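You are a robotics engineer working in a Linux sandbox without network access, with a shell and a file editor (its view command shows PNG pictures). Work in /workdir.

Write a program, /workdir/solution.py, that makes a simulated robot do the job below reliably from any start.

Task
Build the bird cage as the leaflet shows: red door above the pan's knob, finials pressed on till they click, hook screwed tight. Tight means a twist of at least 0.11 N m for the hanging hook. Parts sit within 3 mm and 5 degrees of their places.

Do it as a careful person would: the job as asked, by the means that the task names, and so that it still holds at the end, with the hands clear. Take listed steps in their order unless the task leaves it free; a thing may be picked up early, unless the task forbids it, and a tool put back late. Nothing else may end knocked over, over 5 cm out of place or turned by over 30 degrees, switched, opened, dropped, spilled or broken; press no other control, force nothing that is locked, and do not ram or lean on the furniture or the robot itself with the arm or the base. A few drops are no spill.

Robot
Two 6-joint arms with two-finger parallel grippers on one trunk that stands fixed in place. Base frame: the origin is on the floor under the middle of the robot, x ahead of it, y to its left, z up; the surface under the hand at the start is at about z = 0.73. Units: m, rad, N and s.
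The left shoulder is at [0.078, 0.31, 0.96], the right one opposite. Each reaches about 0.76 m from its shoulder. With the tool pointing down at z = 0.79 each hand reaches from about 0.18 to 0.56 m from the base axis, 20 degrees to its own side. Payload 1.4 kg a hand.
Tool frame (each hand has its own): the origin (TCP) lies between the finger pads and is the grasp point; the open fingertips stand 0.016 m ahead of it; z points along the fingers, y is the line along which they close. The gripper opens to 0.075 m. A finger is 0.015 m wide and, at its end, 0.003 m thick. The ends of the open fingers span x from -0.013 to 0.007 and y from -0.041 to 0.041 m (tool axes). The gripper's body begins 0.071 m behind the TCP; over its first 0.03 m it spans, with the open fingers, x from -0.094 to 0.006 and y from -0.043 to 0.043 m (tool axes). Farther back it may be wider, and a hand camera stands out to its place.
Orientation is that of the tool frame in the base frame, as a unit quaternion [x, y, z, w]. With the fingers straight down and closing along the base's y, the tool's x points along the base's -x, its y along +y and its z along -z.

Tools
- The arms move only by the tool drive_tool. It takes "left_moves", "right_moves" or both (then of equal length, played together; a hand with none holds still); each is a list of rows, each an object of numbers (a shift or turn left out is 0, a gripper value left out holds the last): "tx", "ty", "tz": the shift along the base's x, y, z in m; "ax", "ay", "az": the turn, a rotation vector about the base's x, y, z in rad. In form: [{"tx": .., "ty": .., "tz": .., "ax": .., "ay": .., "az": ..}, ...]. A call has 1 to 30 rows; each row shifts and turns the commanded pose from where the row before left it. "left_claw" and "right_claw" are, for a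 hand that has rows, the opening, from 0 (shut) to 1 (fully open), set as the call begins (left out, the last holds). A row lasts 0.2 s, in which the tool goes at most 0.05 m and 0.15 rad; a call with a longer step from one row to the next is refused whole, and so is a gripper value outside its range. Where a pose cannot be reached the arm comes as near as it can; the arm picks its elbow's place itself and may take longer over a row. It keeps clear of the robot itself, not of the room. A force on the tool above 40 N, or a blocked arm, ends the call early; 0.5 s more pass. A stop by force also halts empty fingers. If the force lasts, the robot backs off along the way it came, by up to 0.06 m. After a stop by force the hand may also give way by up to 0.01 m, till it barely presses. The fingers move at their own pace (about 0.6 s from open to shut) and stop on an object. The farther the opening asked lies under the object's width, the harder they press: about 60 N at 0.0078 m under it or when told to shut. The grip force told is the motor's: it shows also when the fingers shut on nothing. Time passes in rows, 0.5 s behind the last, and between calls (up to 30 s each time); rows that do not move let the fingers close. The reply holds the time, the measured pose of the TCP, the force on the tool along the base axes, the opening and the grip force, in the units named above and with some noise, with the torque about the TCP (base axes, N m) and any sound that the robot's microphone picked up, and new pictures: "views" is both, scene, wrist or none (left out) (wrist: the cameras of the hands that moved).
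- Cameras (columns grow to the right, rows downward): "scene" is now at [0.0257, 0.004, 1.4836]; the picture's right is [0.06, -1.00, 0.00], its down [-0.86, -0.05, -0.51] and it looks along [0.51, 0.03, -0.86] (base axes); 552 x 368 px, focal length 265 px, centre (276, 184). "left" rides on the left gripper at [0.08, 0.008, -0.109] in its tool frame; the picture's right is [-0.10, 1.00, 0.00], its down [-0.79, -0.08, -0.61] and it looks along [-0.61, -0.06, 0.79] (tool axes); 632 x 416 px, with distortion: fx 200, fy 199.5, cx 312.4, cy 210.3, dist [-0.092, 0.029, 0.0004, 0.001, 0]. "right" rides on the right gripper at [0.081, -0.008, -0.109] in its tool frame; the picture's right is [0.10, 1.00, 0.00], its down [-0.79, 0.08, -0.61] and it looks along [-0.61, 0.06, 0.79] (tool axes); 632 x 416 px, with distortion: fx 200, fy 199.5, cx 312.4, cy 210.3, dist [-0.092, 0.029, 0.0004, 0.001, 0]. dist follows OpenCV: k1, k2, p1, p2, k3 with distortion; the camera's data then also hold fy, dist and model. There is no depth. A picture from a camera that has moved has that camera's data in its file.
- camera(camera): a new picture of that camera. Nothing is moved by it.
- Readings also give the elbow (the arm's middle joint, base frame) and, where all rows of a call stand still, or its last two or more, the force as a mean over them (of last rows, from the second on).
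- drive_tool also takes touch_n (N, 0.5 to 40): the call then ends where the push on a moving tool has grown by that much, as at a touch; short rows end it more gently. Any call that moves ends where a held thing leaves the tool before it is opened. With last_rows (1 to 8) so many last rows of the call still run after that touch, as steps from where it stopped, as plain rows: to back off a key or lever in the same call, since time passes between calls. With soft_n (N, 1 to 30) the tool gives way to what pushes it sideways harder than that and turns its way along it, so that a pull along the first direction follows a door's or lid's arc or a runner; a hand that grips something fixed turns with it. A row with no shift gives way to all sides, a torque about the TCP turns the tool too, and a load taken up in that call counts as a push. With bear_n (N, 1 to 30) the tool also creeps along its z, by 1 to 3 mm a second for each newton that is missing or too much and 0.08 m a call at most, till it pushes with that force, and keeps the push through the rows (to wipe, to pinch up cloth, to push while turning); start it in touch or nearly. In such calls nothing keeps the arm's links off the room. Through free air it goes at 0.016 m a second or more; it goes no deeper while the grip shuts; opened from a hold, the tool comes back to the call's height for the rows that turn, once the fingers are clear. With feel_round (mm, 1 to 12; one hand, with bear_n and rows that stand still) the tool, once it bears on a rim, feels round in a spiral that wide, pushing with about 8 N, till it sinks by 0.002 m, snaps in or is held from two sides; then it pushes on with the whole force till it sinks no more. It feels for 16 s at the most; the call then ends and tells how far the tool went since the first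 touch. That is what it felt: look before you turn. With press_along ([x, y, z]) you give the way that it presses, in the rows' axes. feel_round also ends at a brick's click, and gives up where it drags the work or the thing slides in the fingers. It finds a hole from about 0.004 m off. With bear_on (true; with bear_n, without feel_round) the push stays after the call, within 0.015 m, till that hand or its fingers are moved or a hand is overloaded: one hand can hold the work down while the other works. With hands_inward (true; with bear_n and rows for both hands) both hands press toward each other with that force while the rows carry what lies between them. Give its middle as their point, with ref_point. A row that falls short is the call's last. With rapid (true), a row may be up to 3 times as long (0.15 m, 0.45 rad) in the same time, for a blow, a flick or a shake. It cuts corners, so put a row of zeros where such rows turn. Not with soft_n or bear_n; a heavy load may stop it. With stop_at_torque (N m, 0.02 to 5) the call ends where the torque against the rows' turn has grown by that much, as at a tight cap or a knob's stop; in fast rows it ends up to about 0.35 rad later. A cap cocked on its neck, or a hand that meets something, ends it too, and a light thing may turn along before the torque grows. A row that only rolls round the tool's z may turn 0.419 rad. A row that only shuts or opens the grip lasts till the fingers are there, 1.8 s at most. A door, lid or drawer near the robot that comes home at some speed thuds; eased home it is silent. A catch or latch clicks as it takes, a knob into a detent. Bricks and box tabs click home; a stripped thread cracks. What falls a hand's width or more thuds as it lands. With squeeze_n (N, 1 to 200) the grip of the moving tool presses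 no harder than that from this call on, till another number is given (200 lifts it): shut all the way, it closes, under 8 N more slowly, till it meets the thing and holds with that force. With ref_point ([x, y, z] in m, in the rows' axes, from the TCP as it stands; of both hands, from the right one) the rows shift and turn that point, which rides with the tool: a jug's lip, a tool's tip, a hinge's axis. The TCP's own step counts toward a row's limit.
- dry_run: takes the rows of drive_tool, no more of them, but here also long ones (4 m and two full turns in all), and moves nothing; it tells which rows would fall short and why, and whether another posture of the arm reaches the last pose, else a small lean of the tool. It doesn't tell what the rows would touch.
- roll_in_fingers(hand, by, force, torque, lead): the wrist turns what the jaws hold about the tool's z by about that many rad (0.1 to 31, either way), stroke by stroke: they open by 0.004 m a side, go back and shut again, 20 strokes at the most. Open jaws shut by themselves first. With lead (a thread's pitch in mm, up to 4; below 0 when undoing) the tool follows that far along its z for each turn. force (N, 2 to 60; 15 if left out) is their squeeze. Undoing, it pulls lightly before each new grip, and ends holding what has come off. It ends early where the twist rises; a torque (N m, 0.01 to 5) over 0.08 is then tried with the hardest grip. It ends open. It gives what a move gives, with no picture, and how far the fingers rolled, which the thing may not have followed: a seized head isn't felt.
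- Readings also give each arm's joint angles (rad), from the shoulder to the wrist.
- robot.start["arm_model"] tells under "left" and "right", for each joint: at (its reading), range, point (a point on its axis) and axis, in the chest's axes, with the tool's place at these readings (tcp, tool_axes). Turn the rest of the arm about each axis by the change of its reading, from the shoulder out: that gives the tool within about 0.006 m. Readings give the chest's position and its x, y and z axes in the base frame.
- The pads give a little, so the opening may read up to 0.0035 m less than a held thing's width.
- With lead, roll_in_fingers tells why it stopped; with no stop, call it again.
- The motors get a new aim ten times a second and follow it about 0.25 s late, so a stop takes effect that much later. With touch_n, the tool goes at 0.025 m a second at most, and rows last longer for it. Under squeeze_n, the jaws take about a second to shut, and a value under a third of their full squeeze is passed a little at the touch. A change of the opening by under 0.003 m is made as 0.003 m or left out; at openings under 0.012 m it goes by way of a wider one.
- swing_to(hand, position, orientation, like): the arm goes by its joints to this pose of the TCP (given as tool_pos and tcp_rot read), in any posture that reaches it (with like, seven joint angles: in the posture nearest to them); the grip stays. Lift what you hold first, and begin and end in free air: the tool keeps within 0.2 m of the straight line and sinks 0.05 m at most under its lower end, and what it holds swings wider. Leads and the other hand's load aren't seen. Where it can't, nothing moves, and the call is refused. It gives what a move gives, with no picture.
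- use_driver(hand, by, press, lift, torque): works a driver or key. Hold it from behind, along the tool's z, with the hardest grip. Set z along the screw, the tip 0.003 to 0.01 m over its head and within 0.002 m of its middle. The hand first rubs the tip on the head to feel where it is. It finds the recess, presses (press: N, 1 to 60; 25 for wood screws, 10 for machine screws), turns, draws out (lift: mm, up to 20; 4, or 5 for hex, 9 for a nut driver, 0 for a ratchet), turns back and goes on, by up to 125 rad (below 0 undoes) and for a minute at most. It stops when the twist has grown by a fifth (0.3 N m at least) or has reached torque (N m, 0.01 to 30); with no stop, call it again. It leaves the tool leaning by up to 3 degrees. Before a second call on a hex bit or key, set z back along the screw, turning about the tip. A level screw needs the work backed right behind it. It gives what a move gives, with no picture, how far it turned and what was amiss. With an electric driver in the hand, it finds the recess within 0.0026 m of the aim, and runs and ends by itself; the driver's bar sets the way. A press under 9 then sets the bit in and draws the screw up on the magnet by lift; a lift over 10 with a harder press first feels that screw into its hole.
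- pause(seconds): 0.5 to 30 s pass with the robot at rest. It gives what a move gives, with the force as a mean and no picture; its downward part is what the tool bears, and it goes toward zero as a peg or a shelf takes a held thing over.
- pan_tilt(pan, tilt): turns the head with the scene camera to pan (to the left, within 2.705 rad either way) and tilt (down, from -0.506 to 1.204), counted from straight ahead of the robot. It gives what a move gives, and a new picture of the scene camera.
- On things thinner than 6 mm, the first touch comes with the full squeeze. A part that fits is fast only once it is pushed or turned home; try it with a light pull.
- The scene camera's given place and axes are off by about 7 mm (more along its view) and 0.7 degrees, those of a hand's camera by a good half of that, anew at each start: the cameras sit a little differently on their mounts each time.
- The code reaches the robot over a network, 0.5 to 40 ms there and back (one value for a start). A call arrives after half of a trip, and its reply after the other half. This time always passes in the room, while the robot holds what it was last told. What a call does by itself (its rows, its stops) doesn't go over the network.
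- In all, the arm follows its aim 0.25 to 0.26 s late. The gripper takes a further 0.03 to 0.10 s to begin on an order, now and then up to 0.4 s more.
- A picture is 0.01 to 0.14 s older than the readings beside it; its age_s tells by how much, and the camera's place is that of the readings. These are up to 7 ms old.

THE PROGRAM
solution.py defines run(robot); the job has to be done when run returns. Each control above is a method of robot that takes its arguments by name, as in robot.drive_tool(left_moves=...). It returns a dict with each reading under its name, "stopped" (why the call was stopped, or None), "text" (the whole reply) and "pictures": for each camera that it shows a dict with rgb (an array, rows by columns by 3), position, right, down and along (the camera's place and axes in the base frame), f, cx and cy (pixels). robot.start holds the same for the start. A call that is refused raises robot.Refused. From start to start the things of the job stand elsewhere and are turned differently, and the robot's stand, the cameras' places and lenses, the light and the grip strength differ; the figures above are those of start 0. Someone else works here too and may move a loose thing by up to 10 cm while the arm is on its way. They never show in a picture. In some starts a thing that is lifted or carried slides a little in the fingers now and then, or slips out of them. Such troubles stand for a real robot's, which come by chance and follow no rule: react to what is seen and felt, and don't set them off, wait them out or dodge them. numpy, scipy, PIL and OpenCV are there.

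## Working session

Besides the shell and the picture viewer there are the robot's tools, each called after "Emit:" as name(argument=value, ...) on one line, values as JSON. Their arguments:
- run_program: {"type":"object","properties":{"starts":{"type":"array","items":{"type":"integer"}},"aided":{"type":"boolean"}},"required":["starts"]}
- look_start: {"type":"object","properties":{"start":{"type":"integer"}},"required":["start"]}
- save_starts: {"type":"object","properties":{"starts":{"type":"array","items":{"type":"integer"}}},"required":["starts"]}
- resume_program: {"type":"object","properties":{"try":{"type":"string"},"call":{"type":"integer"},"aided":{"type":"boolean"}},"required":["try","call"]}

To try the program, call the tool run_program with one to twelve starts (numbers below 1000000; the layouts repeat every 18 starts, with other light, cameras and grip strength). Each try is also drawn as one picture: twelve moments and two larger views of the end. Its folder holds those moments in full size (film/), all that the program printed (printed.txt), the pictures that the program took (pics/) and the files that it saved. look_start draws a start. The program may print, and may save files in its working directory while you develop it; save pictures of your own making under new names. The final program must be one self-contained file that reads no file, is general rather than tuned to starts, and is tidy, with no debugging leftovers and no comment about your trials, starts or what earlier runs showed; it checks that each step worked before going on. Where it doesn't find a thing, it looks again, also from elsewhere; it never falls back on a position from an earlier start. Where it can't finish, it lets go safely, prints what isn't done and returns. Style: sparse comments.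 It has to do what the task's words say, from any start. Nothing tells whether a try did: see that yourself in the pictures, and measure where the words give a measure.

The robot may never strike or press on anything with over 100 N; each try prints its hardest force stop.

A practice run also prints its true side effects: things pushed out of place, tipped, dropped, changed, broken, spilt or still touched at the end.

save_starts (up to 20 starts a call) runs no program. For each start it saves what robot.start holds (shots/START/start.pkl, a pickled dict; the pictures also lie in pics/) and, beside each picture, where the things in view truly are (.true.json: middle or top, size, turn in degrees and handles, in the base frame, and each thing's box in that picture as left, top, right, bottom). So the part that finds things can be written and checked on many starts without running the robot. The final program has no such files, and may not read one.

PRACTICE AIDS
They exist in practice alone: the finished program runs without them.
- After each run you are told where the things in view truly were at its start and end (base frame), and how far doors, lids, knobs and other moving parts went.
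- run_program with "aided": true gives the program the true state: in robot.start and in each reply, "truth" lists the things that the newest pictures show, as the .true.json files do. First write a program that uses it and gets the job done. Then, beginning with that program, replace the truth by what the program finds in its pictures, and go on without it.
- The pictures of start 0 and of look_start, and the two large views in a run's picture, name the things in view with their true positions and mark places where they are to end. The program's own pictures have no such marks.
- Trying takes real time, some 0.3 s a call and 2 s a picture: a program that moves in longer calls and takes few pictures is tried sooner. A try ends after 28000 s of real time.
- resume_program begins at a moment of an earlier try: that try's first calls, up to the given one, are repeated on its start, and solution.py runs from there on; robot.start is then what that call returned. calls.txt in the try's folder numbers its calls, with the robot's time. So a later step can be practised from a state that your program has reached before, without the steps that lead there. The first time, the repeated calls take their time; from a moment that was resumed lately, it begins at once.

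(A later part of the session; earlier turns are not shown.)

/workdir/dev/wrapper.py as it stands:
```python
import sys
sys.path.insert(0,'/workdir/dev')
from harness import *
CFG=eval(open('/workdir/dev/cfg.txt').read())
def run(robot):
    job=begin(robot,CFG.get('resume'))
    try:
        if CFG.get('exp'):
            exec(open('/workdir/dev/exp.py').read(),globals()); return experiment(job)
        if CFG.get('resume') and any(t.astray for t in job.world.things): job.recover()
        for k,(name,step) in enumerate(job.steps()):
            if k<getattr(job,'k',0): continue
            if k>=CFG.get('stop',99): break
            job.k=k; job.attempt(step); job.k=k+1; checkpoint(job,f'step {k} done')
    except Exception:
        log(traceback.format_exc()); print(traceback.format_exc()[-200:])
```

View /workdir/v/a.png

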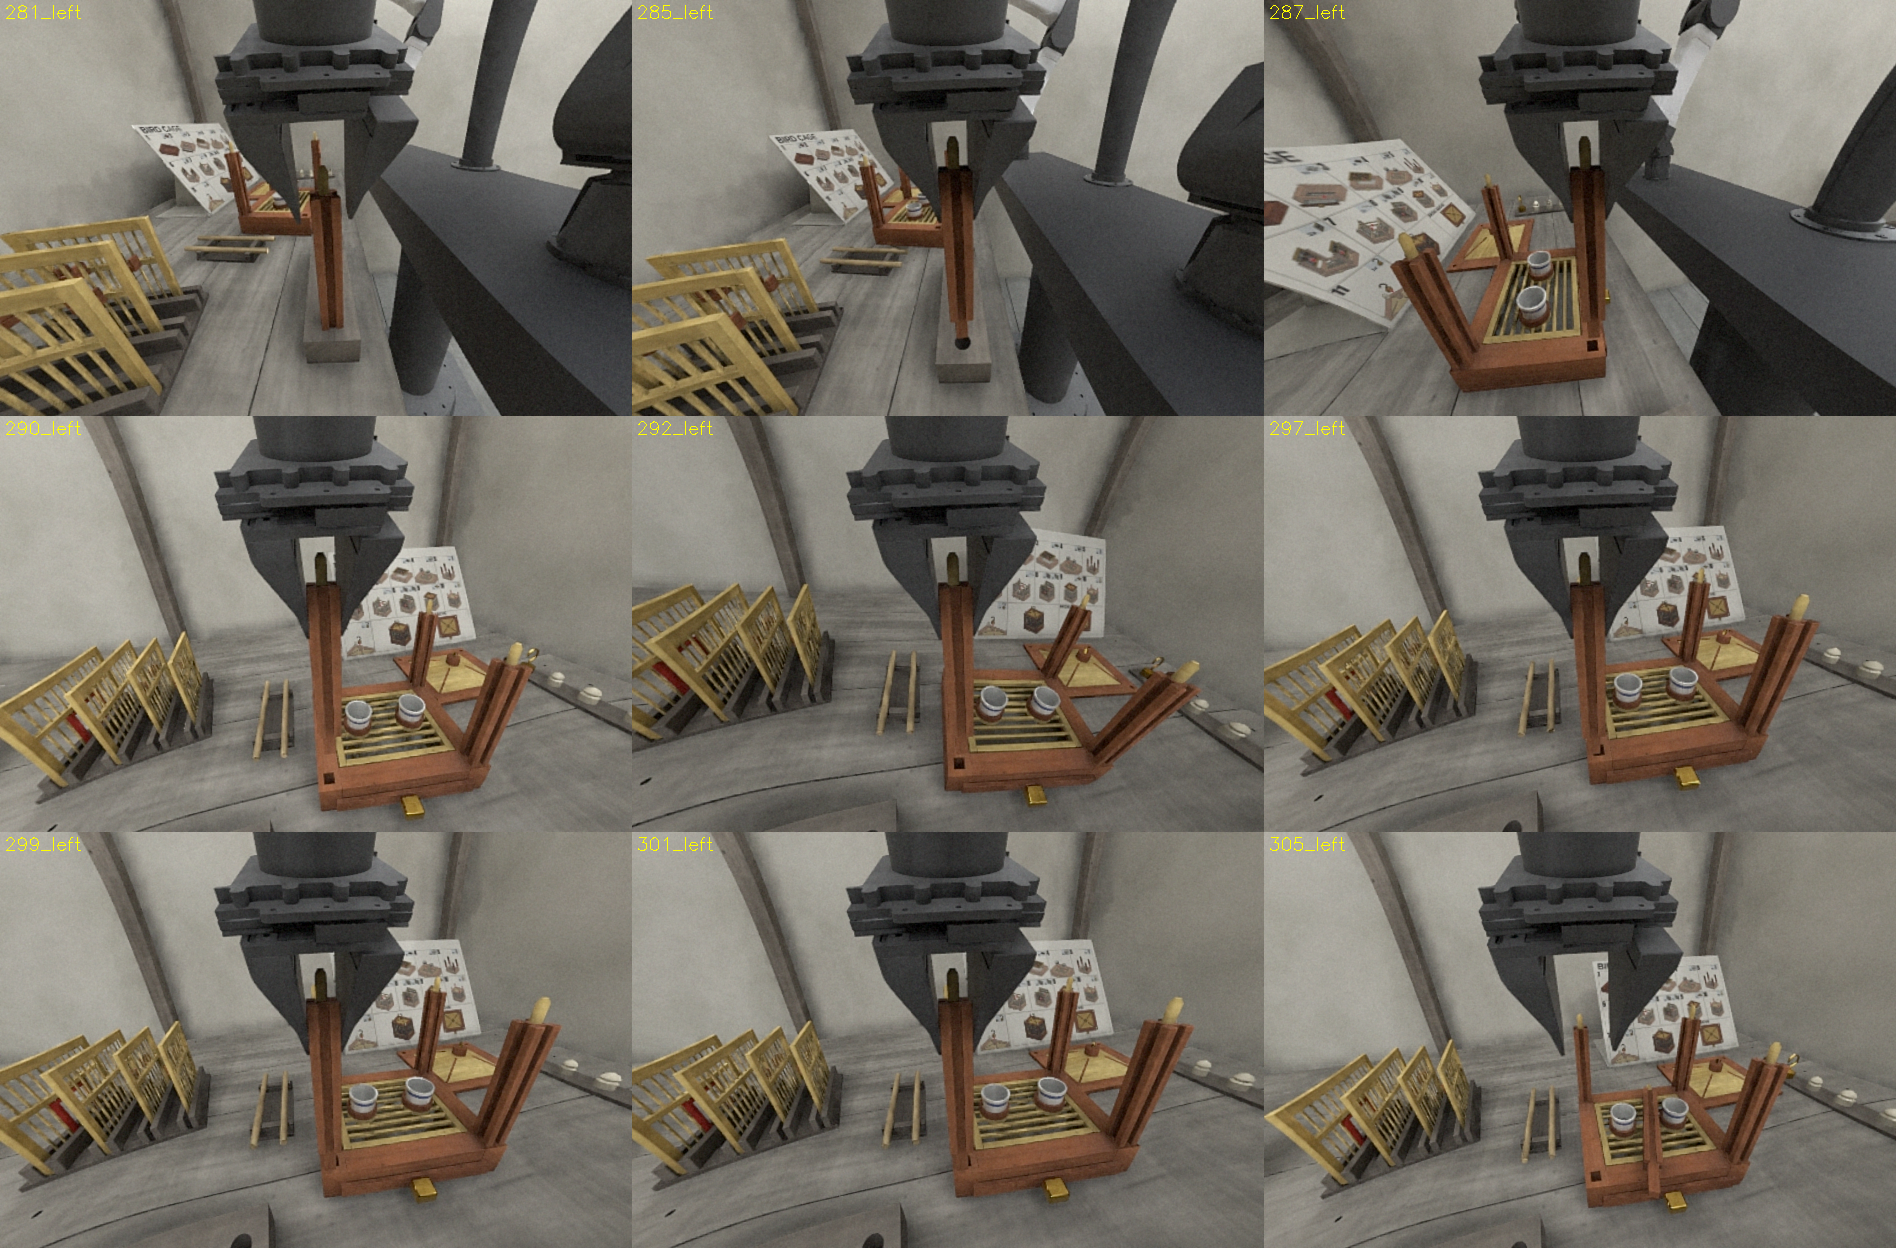

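```bash
cd /workdir && cp dev/wrapper.py solution.py && echo "dict(stop=12)" > dev/cfg.txt && sed -n '/^class World/,$p' src/e_world.py
```

```text
class World:
    """One Kalman filter over the arms, the cameras and the things, fed by edges in the pictures."""

    def __init__(self, start):
        self.cov, self.nodes, self.things, self.fences = np.zeros((0, 0)), [], [], []
        self.berth = 0.0
        self.table = Thing(self, None, None, shift(0, 0, TABLE_Z), spread(0, 0, 4, 0.1, 0.1, 0))
        self.head = Thing(self, None, None, EYE, np.zeros(6))
        self.cameras = {'scene': Thing(self, None, self.head, EYE, spread(6, 6, 11, 0.6, 0.6, 0.6))}
        self.arms = {side: Linkage(self, start, side) for side in ('left', 'right')}
        for side, arm in self.arms.items():
            arm.read(start)
            mount = inv(arm.pose) @ Picture(side, start['pictures'][side]).read
            self.cameras[side] = Thing(self, None, arm, mount, spread(3.5, 3.5, 7, 0.4, 0.4, 0.4))

    def enlist(self, node, sd):
        n = len(self.cov)
        self.cov = np.pad(self.cov, (0, len(sd)))
        self.cov[n:, n:] = np.diag(np.square(sd))
        self.nodes.append(node)
        return np.arange(n, n + len(sd))

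    def add(self, kind, parent, local, sd):
        self.things.append(Thing(self, kind, parent, local, sd))
        return self.things[-1]

    def of_kind(self, *kinds):
        return [t for t in self.things if t.kind in kinds]

    def nudge(self, step):
        for node in self.nodes:
            node.nudge(step[node.slots])

    def relative(self, thing, other):
        """Pose of a thing in another's frame, and its Jacobian as a twist in the thing's own frame."""
        M = inv(other.pose) @ thing.pose
        return M, thing.jacobian() - adjoint(inv(M)) @ other.jacobian()

    def attach(self, thing, parent):
        thing.local, J = self.relative(thing, parent)
        thing.parent = parent
        self.cov[thing.slots] = J @ self.cov
        self.cov[:, thing.slots] = self.cov @ J.T

    def reframe(self, thing, change):
        """Gives a thing a new frame, such as one turned round, without changing what is known."""
        A = adjoint(inv(change))
        thing.local = thing.local @ change
        self.cov[thing.slots] = A @ self.cov[thing.slots]
        self.cov[:, thing.slots] = self.cov[:, thing.slots] @ A.T

    def put(self, thing, parent, local, sd):
        thing.parent, thing.local = parent, local
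        self.cov[thing.slots] = self.cov[:, thing.slots] = 0
        self.shake(thing, sd)

    def shake(self, thing, sd, about=EYE):
        root = adjoint(about) * sd
        self.cov[np.ix_(thing.slots, thing.slots)] += root @ root.T

    def measure(self, H, residual, sd):
        K = self.cov @ H.T @ np.linalg.inv(H @ self.cov @ H.T + np.diag(np.square(sd)))
        self.nudge(K @ residual)
        self.cov -= K @ H @ self.cov

    def tie(self, thing, other, wanted, sd, about=EYE):
        """Takes as known, within sd at the frame 'about' on the thing, that it has this pose in the other's frame."""
        M, J = self.relative(thing, other)
        self.measure(adjoint(inv(about)) @ J, untwist(inv(M @ about) @ wanted @ about), sd)

    def camera_pose(self, pic):
        if pic.camera == 'scene':
            self.head.local = pic.read
        return self.cameras[pic.camera].pose

    def bodies(self, pic):
        """Everything that may show in a picture: the things, then the fingers beside the camera, then the rest."""
        arms = sorted(self.arms.values(), key=lambda arm: arm.side != pic.camera)
        view = inv(self.camera_pose(pic))
        found = [(t.kind.mesh, t.pose) for t in self.things] + arms[0].bodies() + arms[1].bodies()
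        return [(mesh, view @ M) for mesh, M in found]

    def outline(self, pic, spacing, only=None):
        """Edge points, and for each body the Jacobian of its twist in the camera's frame."""
        camera, n = self.cameras[pic.camera], len(self.things)
        nodes = self.things + ([] if pic.camera == 'scene' else [camera.parent] * 2)
        wanted = range(len(nodes)) if only is None else [self.things.index(t) for t in only]
        outline = Outline(pic, self.bodies(pic), wanted, spacing)
        outline.usable = (outline.body < n) | outline.step
        shown, outline.slot = np.unique(outline.body, return_inverse=True)
        outline.nodes = [nodes[k] for k in shown]
        view, moved = inv(camera.pose), camera.jacobian()
        outline.frames = [view @ node.pose for node in outline.nodes]
        outline.H = np.array([adjoint(M) @ node.jacobian() - moved for node, M in zip(outline.nodes, outline.frames)])
        return outline

    def match(self, pic, done, spacing, search):
        """One round of fitting. 'done' is the correction made so far from this picture; the new total is returned."""
        o = self.outline(pic, spacing)
        if len(o.uv) < 20:
            return done, None
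        H = o.H.reshape(-1, len(self.cov))
        S = H @ self.cov @ H.T
        for k, M in enumerate(o.frames):
            flaw = adjoint(M) * spread(0.25, 0.25, 0.25, 0.1, 0.1, 0.1)
            S[6 * k:6 * k + 6, 6 * k:6 * k + 6] += flaw @ flaw.T
        root = np.linalg.cholesky(S + 1e-12 * np.eye(len(S)))
        A = np.zeros((len(o.uv), len(S)))
        for k in range(len(o.nodes)):
            A[o.slot == k] = o.gain[o.slot == k] @ root[6 * k:6 * k + 6]
        z = np.linalg.solve(root, H @ done)
        reach = np.percentile(np.linalg.norm(A, axis=1), 90)
        o.scan(np.clip(3 * reach + 3, 6, 60) if search else 6)
        o.offset += (A @ z)[:, None]
        if search and reach > 1.5:
            z = o.search(A, 1000 if reach < 5 else 5000)
        else:
            z = o.settle(A, z, (2.5, 2, 1.5, 1.2, 1))
        gain = self.cov @ np.linalg.solve(root, H).T
        self.nudge(gain @ z - done)
        weight = o.pull(A @ z, 1.0)[1]
        o.information, o.state_gain = (A.T * weight / 2.0 ** 2) @ A, gain
        o.agreement = o.agree(A @ z)
        return gain @ z, o

    def see(self, pic, watch=()):
        """Updates all poses from a picture. Watched things may have been knocked or may have slipped."""
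        done, o = self.match(pic, np.zeros(len(self.cov)), 6, True)
        for thing in watch:
            done = self.follow(pic, thing, done)
        for _ in range(4):
            before = done
            done, o = self.match(pic, done, 3.5, False)
            if o is None or np.abs((o.gain * (o.H @ (done - before))[o.slot]).sum(1)).max() < 2:
                break
        for node in self.nodes:
            node.points, node.fit = 0, 0.0
        if o is None:
            return
        eye = np.eye(len(o.information))
        self.cov -= o.state_gain @ (eye - np.linalg.inv(eye + o.information)) @ o.state_gain.T
        self.cov = (self.cov + self.cov.T) / 2
        for node in o.nodes:
            own = np.array([other is node for other in o.nodes])[o.slot]
            node.points, node.fit = own.sum(), o.agreement[own].mean()

    def try_out(self, pic, thing, root):
        """Which of a thing's edge points are found where it is, and which at the best place within a spread; the step to there."""
        o = self.outline(pic, 4, [t for t in self.things if t.rides_on(thing)])
        if len(o.uv) < 25:
            return np.zeros(1), np.zeros(1), np.zeros(6)
        A = o.gain @ adjoint(inv(self.camera_pose(pic)) @ thing.pose) @ root
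        o.scan(np.clip(3 * np.linalg.norm(A, axis=1).max(), 6, 40))
        z = o.search(A, 1500)
        return o.agree(0 * A[:, 0]), o.agree(A @ z), root @ z

    def follow(self, pic, thing, done):
        """Tests whether a thing sits markedly better a little way off, and if so moves it there."""
        if thing.in_hand:
            about, sd = pose(None, inv(thing.local)[:3, 3]), spread(2.5, 2.5, 3, 4, 4, 4)
        elif thing.parent.kind is BASE and thing.kind is not PAN:
            about, sd = EYE, spread(3, 3, 6, 2, 2, 3)
        else:
            about, sd = pose(thing.pose[:3, :3].T), spread(6, 6, 1, 0.7, 0.7, 4)
        still, moved, step = self.try_out(pic, thing, adjoint(about) * sd)
        done = done.copy()
        loose = thing.in_hand and room_for(apply(thing.pose, thing.kind.points), self.things, thing) > 0
        if loose and (still.mean() < 0.8 and len(still) > 40 and self.follow_slide(pic, thing, moved)
                      or thing.kind is POST and self.follow_lengthwise(pic, thing)):
            done[thing.slots] = 0
        elif moved.mean() > still.mean() + 0.08 + 0.8 / np.sqrt(len(moved)):
            self.shake(thing, sd, about)
            thing.nudge(step)
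            done[thing.slots] += step
        return done

    def follow_slide(self, pic, thing, nearby):
        """The same for a held thing that may have sunk and swung a long way between the pads."""
        before, down = thing.local, unit(thing.parent.pose[2, :3] * (-1, 0, -1))
        sd, found = spread(4, 0.7, 4, 0.7, 3.5, 0.7), []
        for drop, swing in product(range(0, 29, 7), range(-16, 17, 8)):
            thing.local = pose(ry(swing), drop * MM * down) @ before
            _, agree, step = self.try_out(pic, thing, adjoint(inv(before)) * sd)
            found.append(((agree - 0.5).sum() - 0.1 * (drop + abs(swing)), agree.mean(), thing.local @ twist(step)))
        votes, share, local = max(found, key=lambda f: f[0])
        change = untwist(local @ inv(before))
        slid = (share > 0.65 and votes > (nearby - 0.5).sum() + 0.7 * np.sqrt(len(nearby))
                and (change[:3] @ down > 0.005 or abs(change[4]) > np.radians(5)))
        if slid: log('slide', thing.kind.name, pic.camera, len(nearby), '%.2f %.1f -> %.2f %.1f' % (nearby.mean(), (nearby - 0.5).sum(), share, votes), mmdeg(change))
        thing.local = local if slid else before
        if slid:
            self.shake(thing, sd, inv(local))
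        return slid

    def follow_lengthwise(self, pic, thing):
        """A post that has sunk along its length shows it only at its ends, so these count for more."""
        before, axis = thing.local, (inv(self.camera_pose(pic)) @ thing.pose)[:3, 2]
        drops, votes = np.arange(-3, 32, 1.5), []
        for drop in drops:
            thing.local = before @ at(0, 0, -drop)
            o = self.outline(pic, 1.5, [thing])
            if len(o.uv) < 100:
                thing.local = before
                return False
            o.scan(4)
            agree, ends = o.agree(np.zeros(len(o.uv))), np.abs(unit(o.gain[:, :3]) @ axis) > 0.3
            votes.append((agree - 0.5).sum() + 2 * (agree[ends] - 0.3).sum())
        slid = max(votes) > max(votes[:5]) + 10
        if slid: log('lengthwise', pic.camera, drops[np.argmax(votes)], max(votes) - max(votes[:5]))
        thing.local = before @ at(0, 0, -drops[np.argmax(votes)] * slid)
        self.shake(thing, slid * spread(1, 1, 3, 0.7, 0.7, 0))
        return slid
```

Emit:
run_program(starts=[98], aided=true)

```text
start 98: the program ran to its end; ended at 421 s after 279 calls; force stops 0; side effects: none; picture: runs/032_start98/film.png
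truly, at the start (base frame, m): cage base middle [0.492, -0.07, 0.753], turned -90.0 degrees; sliding pan middle [0.3, -0.079, 0.739], turned -175.0 degrees; floor grate middle [0.292, -0.258, 0.739], turned 173.0 degrees; feed cup middle [0.301, -0.368, 0.745], turned -104.0 degrees; feed cup middle [0.305, -0.554, 0.745], turned 103.0 degrees; grooved post middle [0.262, 0.268, 0.832], turned -83.0 degrees; grooved post middle [0.264, 0.216, 0.832], turned -89.0 degrees; grooved post middle [0.265, 0.164, 0.832], turned -89.0 degrees; grooved post middle [0.267, 0.112, 0.832], turned -89.0 degrees; door panel middle [0.491, 0.391, 0.807], turned 12.0 degrees; plain long panel middle [0.503, 0.34, 0.807], turned 12.0 degrees; short panel middle [0.513, 0.295, 0.807], turned 12.0 degrees; short panel middle [0.524, 0.244, 0.807], turned 12.0 degrees; perch middle [0.461, 0.108, 0.751], turned -94.0 degrees; perch middle [0.458, 0.068, 0.751], turned -94.0 degrees; cage roof middle [0.482, -0.309, 0.759], turned -94.0 degrees
truly, at the end (base frame, m): cage base middle [0.373, -0.075, 0.753], turned -97.0 degrees; sliding pan middle [0.349, -0.072, 0.747], turned -97.0 degrees; floor grate middle [0.374, -0.075, 0.776], turned -96.0 degrees; feed cup middle [0.377, -0.036, 0.79], turned -66.0 degrees; feed cup middle [0.369, -0.114, 0.79], turned -85.0 degrees; grooved post middle [0.314, 0.022, 0.841], turned -6.0 degrees; grooved post middle [0.293, -0.157, 0.84], turned -96.0 degrees; grooved post middle [0.453, 0.006, 0.84], turned 173.0 degrees; grooved post middle [0.432, -0.173, 0.84], turned 174.0 degrees; door panel middle [0.491, 0.391, 0.807], turned 12.0 degrees; plain long panel middle [0.503, 0.34, 0.807], turned 12.0 degrees; short panel middle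 [0.513, 0.295, 0.807], turned 12.0 degrees; short panel middle [0.524, 0.244, 0.807], turned 12.0 degrees; perch middle [0.461, 0.108, 0.751], turned -94.0 degrees; perch middle [0.458, 0.068, 0.751], turned -94.0 degrees; cage roof middle [0.482, -0.309, 0.759], turned -94.0 degrees
```

```bash
cd /workdir && sed -n '/step 10 done/,$p' runs/032_start98/trace.txt | cut -c1-200; sed -n '245,275p' runs/031_start98/calls.txt | tr '\n' ';'; python3 - <<'E'
import cv2,numpy as np
ims=[]
for n in (285,287,290,292,297,299,301,305):
    im=cv2.imread(f'/workdir/runs/031_start98/pics/{n}_left.png')[::-1,::-1][110:400,280:385]
    im=cv2.resize(im,None,fx=2.3,fy=3.2,interpolation=cv2.INTER_CUBIC); im=(255*np.clip(im/200.,0,1)**.7).astype(np.uint8)
    cv2.putText(im,str(n),(4,18),0,.6,(0,255,255),1); ims.append(im)
cv2.imwrite('/workdir/v/a.png',np.hstack(ims))
E
```

```text
[250] == checkpoint step 10 done real 411
[251] pan_tilt r 0 {'pan': 0.0, 'tilt': 1.05} t 376.4 F [-0.3, -0.3, -0.1] w 35.2
[251] fit post left 0.2 tilt 30 [  0.   0. 150.] 180.0
[252] drive_tool r 18  t 380.8 F [-0.3, 0.2, 0.4] w 35.2
[253] drive_tool l 21 {'left_claw': 0.47} t 385.6 F [0.3, -0.1, 0.0] w 35.0
[254] see left inn 0.5 0.47 post block:0.43/77 [ 0.  -0.1  0.   0.  -0.  -0. ] post:0.87/100 [ 0.1  0.1  0.   0.  -0.   0.4]
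[254] expect post 100 0.87
[255] drive_tool l 3  t 387.0 F [0.0, 0.2, 0.2] w 35.0
[256] see left inn 0.2 0.11 post:0.85/139 [ 0.   0.   0.   0.  -0.   0.1]
[256] expect post 139 0.85
[257] drive_tool l 6  t 389.0 F [-0.7, 0.5, 1.0] w 35.0
[258] drive_tool l 1 {'squeeze_n': 200, 'left_claw': 0.0} t 389.9 F [-0.4, -0.2, 1.6] w 21.2
[259] drive_tool l 7  t 391.8 F [0.1, 0.9, -0.5] w 21.2
[260] see left inn 0.4 0.11 post:0.72/148 [ 0.4 -0.8 -0.  -0.3 -0.1  0. ]
[261] drive_tool l 12  t 395.9 F [-0.6, 0.9, -0.1] w 21.2
[262] lengthwise left 25.5 22.32937065194141
[262] see left inn 0.5 0.17 base:0.97/128 [-0. -0.  0.  0. -0.  0.] post:0.61/120 [ -0.9  -0.4 -26.   -0.3   0.2   0. ]
[263] drive_tool l 18  t 401.3 F [0.2, 0.2, -0.1] w 21.2
[264] see left inn 0.9 0.31 base:0.98/131 [-0.1 -0.1  0.   0.  -0.   0. ] post:0.58/126 [ 3.4 -0.1  0.5 -0.  -0.8 -0. ]
[264] == checkpoint hover real 437
[265] drive_tool l 7  t 404.9 F [-0.7, -0.4, 0.5] w 21.2
[266] see left inn 0.8 0.23 base:0.98/160 [-0. -0.  0.  0. -0. -0.] post:0.63/144 [ 0.2  0.   0.2  0.   0.1 -0. ]
[266]    hover [-1. -1.] [-3.6 -1.2  5.8] [ 9.  -9.   0.1] [-0.7 -0.4  0.5]
[267] drive_tool l 5  t 407.8 F [-0.5, -0.5, -0.7] w 21.2
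[267]    dip [-3.9  0.3 -4.3] [ 8.7 -9.5  0.3] [-0.5 -0.5 -0.7]
[268] drive_tool l 2  t 408.7 F [-0.9, -0.1, 0.1] w 21.2
[268]    slid [ 4.4  8.1 -5.4] [ 7.8 -8.6  0.2] [-0.9 -0.1  0.1]
[269] drive_tool l 16  t 412.4 F [-0.2, -0.3, -0.4] w 21.2
[269]    up [ -4.9   8.4 -12.8] [-1.2 -1.2 -0. ] [-0.2 -0.3 -0.4]
[270] drive_tool l 2  t 413.4 F [1.3, 0.3, -0.9] w 21.2
[271] see left inn 0.6 0.06 base:0.97/115 [-0.  -0.1  0.   0.  -0.   0. ] post:0.71/143 [-0.   0.   0.1  0.   0.1 -0. ]
[271]    seen [ -6.4   6.3 -13.2] [-1.1 -1.1 -0.1] [ 1.3  0.3 -0.9]
[272] drive_tool l 7 {'touch_n': 5} t 415.6 F [-0.6, -0.3, 0.2] w 21.2 stopped in row 6 (left hand): the force on the tool changed by as much as was asked; the commanded pose now lies on the row's lin
[273] see left inn 0.3 0.13 base:0.96/119 [-0.  -0.1  0.   0.  -0.   0. ] post:0.72/143 [ 0.   0.1  0.1  0.1  0.1 -0. ]
[273] down [-3.9 -4.1  7.3 -0.5  0.6 -0.2]
[274] drive_tool l 3 {'touch_n': 5} t 417.2 F [0.4, -0.1, 1.0] w 21.2 stopped in row 3 (left hand): the force on the tool changed by as much as was asked; the commanded pose now lies on the row's line
[275] see left inn 0.2 0.03 base:0.93/120 [-0. -0.  0.  0. -0.  0.] post:0.71/142 [ 0.   0.1  0.1  0.   0.  -0. ]
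[275] down [-4.  -3.9  7.4 -0.5  0.5 -0.2]
[276] drive_tool l 2  t 418.6 F [-0.2, -0.5, 1.1] w 21.2
[277] drive_tool l 1 {'left_claw': 0.47} t 419.5 F [0.1, 0.2, 1.6] w 35.2
[278] drive_tool l 6  t 421.2 F [-0.3, 0.4, -0.3] w 35.2
[279] see left inn 0.5 0.15 base:0.98/127 [-0. -0.  0.  0.  0.  0.] post:0.89/88 [ 0.2  0.1  0.  -0.1  0.1  0. ]
[279] seated post [ 0.1 -0.2  0.   0.1  0.1  0. ] 88 0.8928020816975248
[279] expect post 88 0.89
[279] == checkpoint step 11 done real 467
245 387.9 s pan_tilt;246 392.3 s drive_tool;247 397.1 s drive_tool;248 397.1 s camera;249 398.4 s drive_tool;250 398.5 s camera;251 400.4 s drive_tool;252 401.4 s drive_tool;253 403.3 s drive_tool;254 403.3 s camera;255 407.9 s drive_tool;256 407.9 s camera;257 413.4 s drive_tool;258 413.4 s camera;259 416.6 s drive_tool;260 416.6 s camera;261 419.6 s drive_tool;262 420.5 s drive_tool;263 424.2 s drive_tool;264 425.1 s drive_tool;265 425.2 s camera;266 427.3 s drive_tool;267 427.3 s camera;268 428.8 s drive_tool;269 428.8 s camera;270 430.0 s drive_tool;271 430.9 s drive_tool;272 432.7 s drive_tool;273 432.7 s camera;274 434.0 s pan_tilt;275 440.1 s drive_tool;
```

View /workdir/v/a.png

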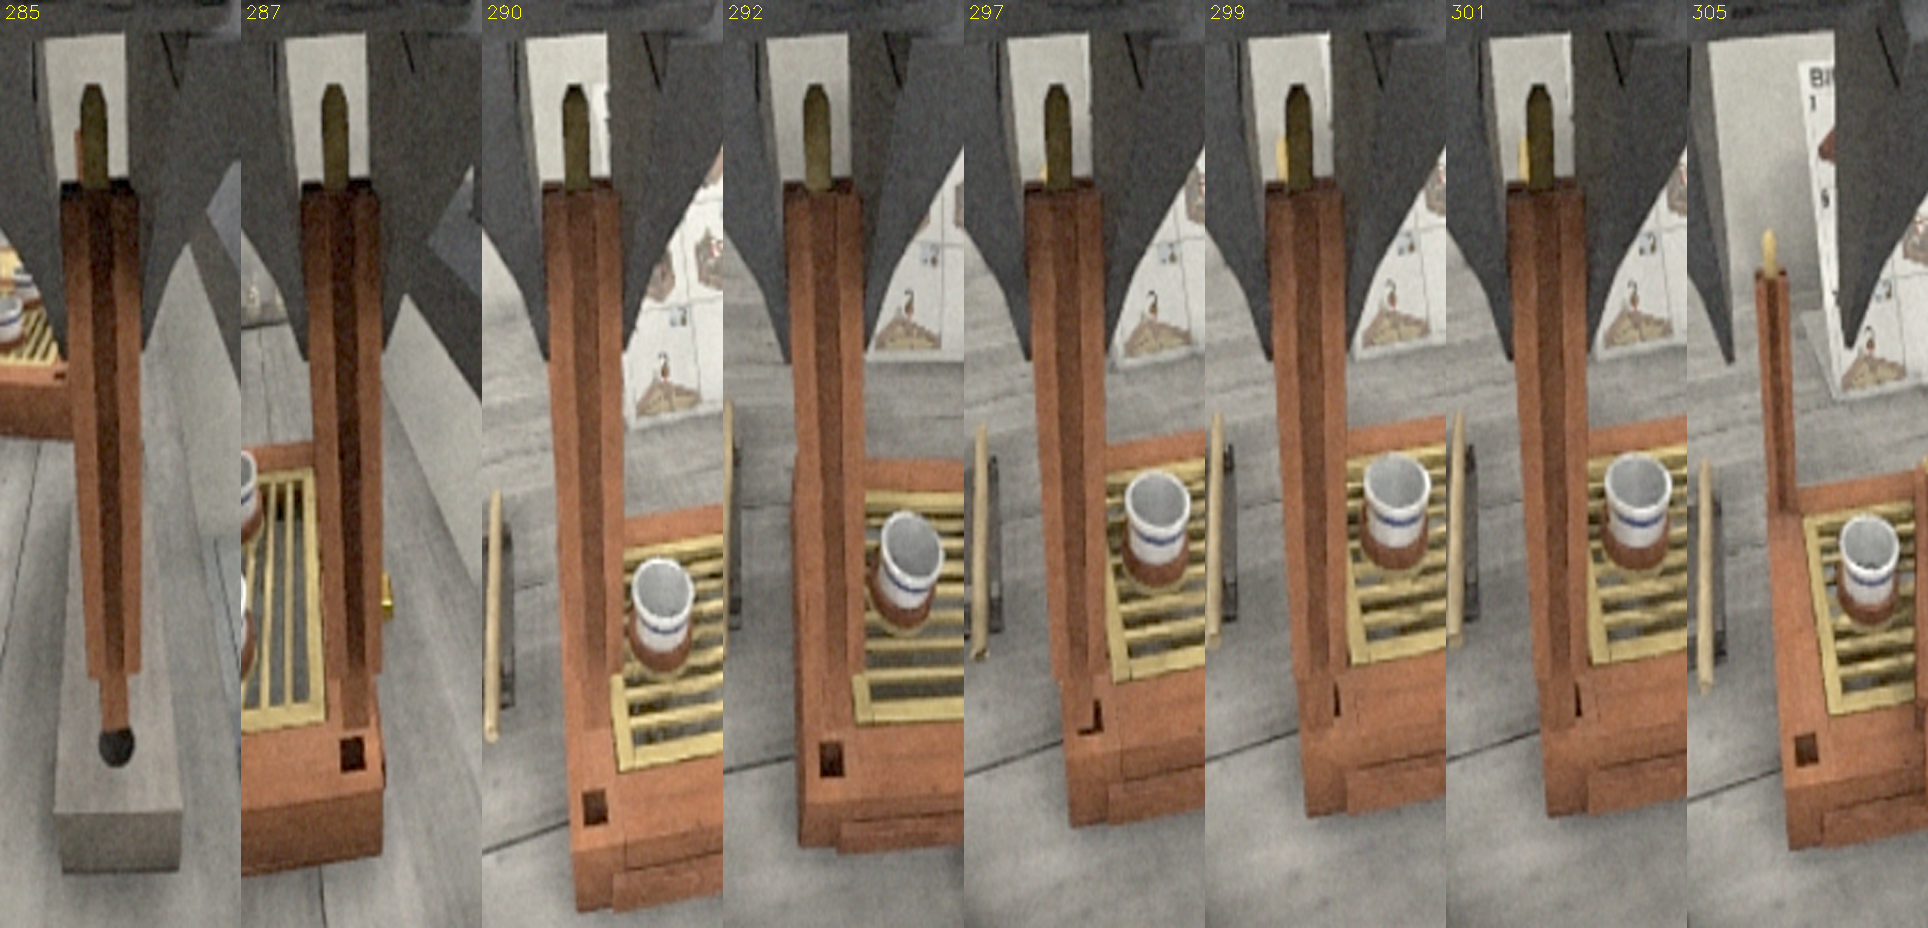

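```bash
cd /workdir && sed -n '/^class Outline/,$p' src/c_view.py; grep -n "def make_post" -A10 src/b_parts.py; sed -n 1,20p src/c_view.py; grep -n "post:" runs/029_start91/trace.txt | awk -F'[][]' '$2>=190 && $2<=215' | cut -c1-170
```

```text
class Outline:
    """Points along the visible edges of some bodies, and what the picture shows across each."""

    def __init__(self, pic, bodies, wanted, spacing=3.0):
        found = [self.sample_edges(pic, k, *bodies[k], spacing) for k in wanted]
        body, edge, along, P, D = (np.concatenate(a) for a in zip(*found))
        xy = P[:, :2] / P[:, 2:]
        tangent = unit(D[:, :2] - xy * D[:, 2:])
        across = tangent[:, ::-1] * (1, -1) / pic.f[0]
        n = len(P)
        steps = (-0.15, 0.15, -1.8, 1.8)
        depth, owner, stuff, normal = (a.reshape((4, n) + a.shape[1:]) for a in
                                       cast(np.concatenate([xy + s * across for s in steps]), bodies))
        slack = 0.0004 + 0.008 * P[:, 2]
        own = (np.abs(depth[:2] - P[:, 2]) < slack) & (owner[:2] == body)
        shown = own.any(0) & (depth[:2].min(0) > P[:, 2] - slack)
        crease = (normal[0] * normal[1]).sum(1) < 0.8
        self.step = (stuff[0] != stuff[1])
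        real = self.step | crease | (np.abs(depth[0] - depth[1]) > 0.004)
        alone = (stuff[0] == stuff[2]) & (stuff[1] == stuff[3])
        for a, b in ((0, 2), (1, 3)):
            alone &= self.step | ((normal[a] * normal[b]).sum(1) > 0.8)
        keep = shown & real & alone
        self.pic, self.step, self.usable = pic, self.step[keep], keep[keep]
        self.body, self.edge, self.along, self.P = body[keep], edge[keep], along[keep], P[keep]
        self.stuff = stuff[:2, keep]
        xy, tangent = xy[keep], tangent[keep]
        self.uv = pic.bend(xy)
        self.tangent = unit(pic.bend(xy + 1e-4 * tangent) - self.uv)
        self.normal = self.tangent[:, ::-1] * (1, -1)
        # pixels across the edge per metre that the point moves in the camera's frame
        g = np.stack([((pic.project(self.P + 1e-5 * e) - self.uv) * self.normal).sum(1) for e in np.eye(3)], 1) / 1e-5
        self.gain = np.c_[g, np.cross(self.P, g)]

    @staticmethod
    def sample_edges(pic, k, mesh, M, spacing):
        eye = inv(M)[:3, 3]
        facing = ((eye - mesh.edges[:, :1]) * mesh.normals[mesh.sides]).sum(2) > 0
        index = np.flatnonzero(np.where(mesh.sharp, facing.any(1), facing[:, 0] != facing[:, 1]))
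        E = apply(M, mesh.edges[index])
        far = np.linalg.norm(E, axis=2)
        angle = np.linalg.norm(E[:, 0] / far[:, :1] - E[:, 1] / far[:, 1:], axis=1)
        count = np.floor(angle * pic.f[0] / spacing + (index * 0.618) % 1).astype(int)
        row = np.repeat(np.arange(len(index)), count)
        s = (np.arange(len(row)) - np.repeat(np.cumsum(count) - count, count) + 0.5) / count[row]
        t = s * far[row, 0] / (s * far[row, 0] + (1 - s) * far[row, 1])
        D = E[row, 1] - E[row, 0]
        P = E[row, 0] + t[:, None] * D
        ok = (P[:, 2] > 0.015) & pic.inside(pic.project(P), 4)
        return np.full(ok.sum(), k), index[row][ok], t[ok], P[ok], D[ok]

    def scan(self, reach, keep=5):
        """Colour steps within reach pixels of each point: their offsets and how well they suit the model."""
        s = np.arange(-2 * int(reach + 4), 2 * int(reach + 4) + 1) / 2
        line = self.uv[:, None] + s[:, None] * self.normal[:, None]
        colour = sum(self.pic.sample(line + t * self.tangent[:, None]) for t in (-1.2, 0, 1.2)) / 3
        slope = gaussian_filter1d(colour, 1.5, axis=1, order=1) * 2
        grey = slope.mean(2)
        power = np.sqrt(grey ** 2 + 4 * ((slope - grey[..., None]) ** 2).mean(2))
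        mid, left, right = power[:, 5:-5], power[:, 4:-6], power[:, 6:-4]
        tone = tones(gaussian_filter1d(colour, 1.0, axis=1))
        before, after = tone[:, 1:-9], tone[:, 9:-1]
        a, b = self.stuff[0][:, None], self.stuff[1][:, None]
        fit = likeness(before, a) * likeness(after, b)
        for side, other, stuff, beyond in ((before, after, a, b), (after, before, b, a)):
            fit *= np.where(beyond == ANY, 1 - 0.8 * np.minimum(likeness(other, stuff) / likeness(side, stuff), 1), 1)
        contrast = mid / (colour[:, 5:-5].mean(2) + 0.25)
        score = fit * contrast ** 2 / (contrast ** 2 + 0.035 ** 2) * ((mid > left) & (mid >= right))
        score *= self.pic.inside(line[:, 5:-5]) & self.usable[:, None]
        offset = s[5:-5] + 0.25 * (right - left) / np.maximum(2 * mid - left - right, 1e-6)
        best = np.argsort(-score, 1)[:, :keep]
        self.score = np.take_along_axis(score, best, 1)
        self.offset = np.where(self.score > 0, np.take_along_axis(offset, best, 1), 99)

    def pull(self, moved, sigma):
        """Soft matches for points that have moved by so many pixels: target offsets and weights."""
        sigma = np.broadcast_to(sigma, moved.shape)[:, None]
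        w = self.score * np.exp(-0.5 * ((self.offset - moved[:, None]) / sigma) ** 2)
        total = w.sum(1)
        return (w * self.offset).sum(1) / np.maximum(total, 1e-9), total / (total + 0.15)

    def merit(self, moved, sigma):
        w = self.score * np.exp(-0.5 * ((self.offset - moved[..., None]) / sigma) ** 2)
        return np.log1p(w.max(-1) / 0.15)

    def agree(self, moved):
        w = self.score * np.exp(-0.5 * ((self.offset - moved[:, None]) / 1.0) ** 2)
        return np.minimum(w.max(1) / 0.4, 1)

    def settle(self, A, z, sigmas, noise=2.0):
        """Robust fit of whitened unknowns z, which move the points by A z pixels."""
        for sigma in sigmas:
            target, w = self.pull(A @ z, sigma)
            w = w / (noise * max(sigma, 1)) ** 2
            z = np.linalg.solve((A.T * w) @ A + np.eye(len(z)), (A.T * w) @ target)
        return z

    def search(self, A, tries=4000):
        """Like settle, but from the best of many guesses drawn from the prior."""
        pick = np.random.default_rng(0).permutation(len(A))[:400]
        _, size, modes = np.linalg.svd(A[pick], full_matrices=False)
        spread = size / np.sqrt(len(pick))
        modes = modes[:max(1, min(8, (spread > 0.7).sum()))]
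        sigma = float(np.clip(spread[0] / 5, 1.2, 3.5))
        grid = np.arange(-70, 71, dtype=float)
        table = self.merit(grid[:, None] + np.zeros(len(A)), sigma).T[pick].astype(np.float32)
        rng, B = np.random.default_rng(1), A[pick] @ modes.T
        Z = rng.normal(size=(tries, len(modes))) * 1.2
        Z[0] = 0
        for jitter in (0.35, 0.15, 0):
            cell = np.clip(np.rint(Z @ B.T).astype(int) + 70, 0, 140)
            value = table[np.arange(len(pick)), cell].sum(1) * 0.15 - 0.5 * (Z ** 2).sum(1)
            Z = Z[np.argsort(-value)[:60]]
            if jitter:
                Z = np.r_[Z, np.repeat(Z, 25, 0) + rng.normal(size=(25 * len(Z), len(modes))) * jitter]
        starts = [np.zeros(A.shape[1])] + [z @ modes for z in Z[:1]] + [z @ modes for z in Z[5::12]]
        ends = [self.settle(A, z, (sigma, sigma, 2, 1.5, 1.2)) for z in starts]
        weight = 0.15 * len(pick) / len(A)
        return max(ends, key=lambda z: self.merit(A @ z, 1.2).sum() * weight - 0.5 * z @ z)
78:def make_post():
79-    solids = boxes([(-6, 6, -6, 6, 31.8, 171.3), (-5.9, 5.9, -5.9, 5.9, 0, 31.8)], WOOD)
80-    solids += boxes([(a * 3.8, a * 10.7, b * 3.8, b * 10.7, 31.8, 171.3) for a in SIGNS for b in SIGNS], WOOD)
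81-    solids += lathe([(3.9, 171.3), (3.9, 188.8), (2, 193)], CANE, n=14)
82-    return Kind('post', solids, [(-10.7, 10.7, -10.7, 10.7, 32, 171), (-6, 6, -6, 6, 0, 32), drum(4, 171, 193)], 4, mass=0.04)
83-
84-
85-def make_panel(name, half, bars, pitch, extra=(), blocks=(), turns=2):
86-    frame = [(s * (half - 9.9), s * half, -2.9, 2.9, 0, 139) for s in SIGNS]
87-    frame += [(9.9 - half, half - 9.9, -2.9, 2.9, a, b) for a, b in ((0, 14.3), (78.6, 86), (125.6, 139))]
88-    rods = [solid for i in range(bars) for solid in


# ---------------------------------------------------------------- pictures

# log(R/G), log(G/B), log brightness against the table: means, then spreads
COLOURS = {
    WOOD: (0.62, 0.36, -0.35, 0.16, 0.16, 0.60),
    CANE: (0.12, 0.66, 0.30, 0.09, 0.20, 0.60),
    BRASS: (0.20, 1.15, 0.00, 0.12, 0.50, 0.60),
    IVORY: (0.01, 0.10, 0.55, 0.05, 0.08, 0.35),
    CHINA: (-0.01, -0.03, 0.35, 0.05, 0.08, 0.40),
    STEEL: (-0.07, -0.08, 0.15, 0.06, 0.08, 0.55),
    SLATE: (0.02, 0.02, -0.60, 0.07, 0.08, 0.50),
    BLACK: (-0.02, -0.05, -1.00, 0.08, 0.10, 0.45),
    RED: (1.30, 0.05, -0.45, 0.40, 0.25, 0.50),
    BLUE: (-0.15, -0.45, -0.40, 0.15, 0.25, 0.45),
    BEECH: (0.14, 0.28, 0.00, 0.06, 0.08, 0.55),
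}
COLOUR_TABLE = np.array([(0, 0, 0, 9, 9, 9)] + [COLOURS[s] for s in sorted(COLOURS)], np.float32)

279:[192] see right inn 0.6 0.16 base:0.90/90 [ 0. -0.  0. -0.  0. -0.] post:0.94/140 [ 0.  -0.3  0.1 -0.  -0.   0.1]
286:[195] see right inn 1.7 0.30 post block:0.28/39 [-0.   0.1  0.   0.  -0.  -0. ] post:0.77/150 [-0.  0. -0.  0.  0. -0.]
289:[197] see right inn 0.4 0.05 post:0.55/131 [-0.1  0.  -0.   0.   0.  -0. ]
294:[201] see right inn 1.4 0.20 post:0.52/147 [-0.1  0.   0.1  0.  -0.   0. ]
296:[203] see right inn 2.1 0.54 base:0.56/3 [ 0.1 -0.2  0.   0.  -0.  -0. ] post:0.73/150 [-0.1 -0.1  0.1 -0.  -0.  -0. ]
299:[205] see right inn 0.5 0.24 base:1.00/22 [ 0. -0. -0. -0.  0.  0.] post:0.69/150 [ 0.1 -0.1 -0.1 -0.  -0.1 -0. ]
308:[210] see right inn 2.2 0.26 base:0.95/63 [ 1.7 -5.9  0.1 -0.1  0.   2.1] post:0.72/143 [ 0. -0. -0. -0. -0. -0.]
311:[212] see right inn 0.6 0.17 base:0.95/72 [ 0.2 -0.   0.1 -0.   0.   0. ] post:0.71/142 [ 0. -0.  0. -0. -0. -0.]
314:[214] see right inn 0.3 0.10 base:0.96/74 [ 0. -0.  0. -0.  0.  0.] post:0.71/141 [ 0. -0. -0. -0. -0. -0.]
```

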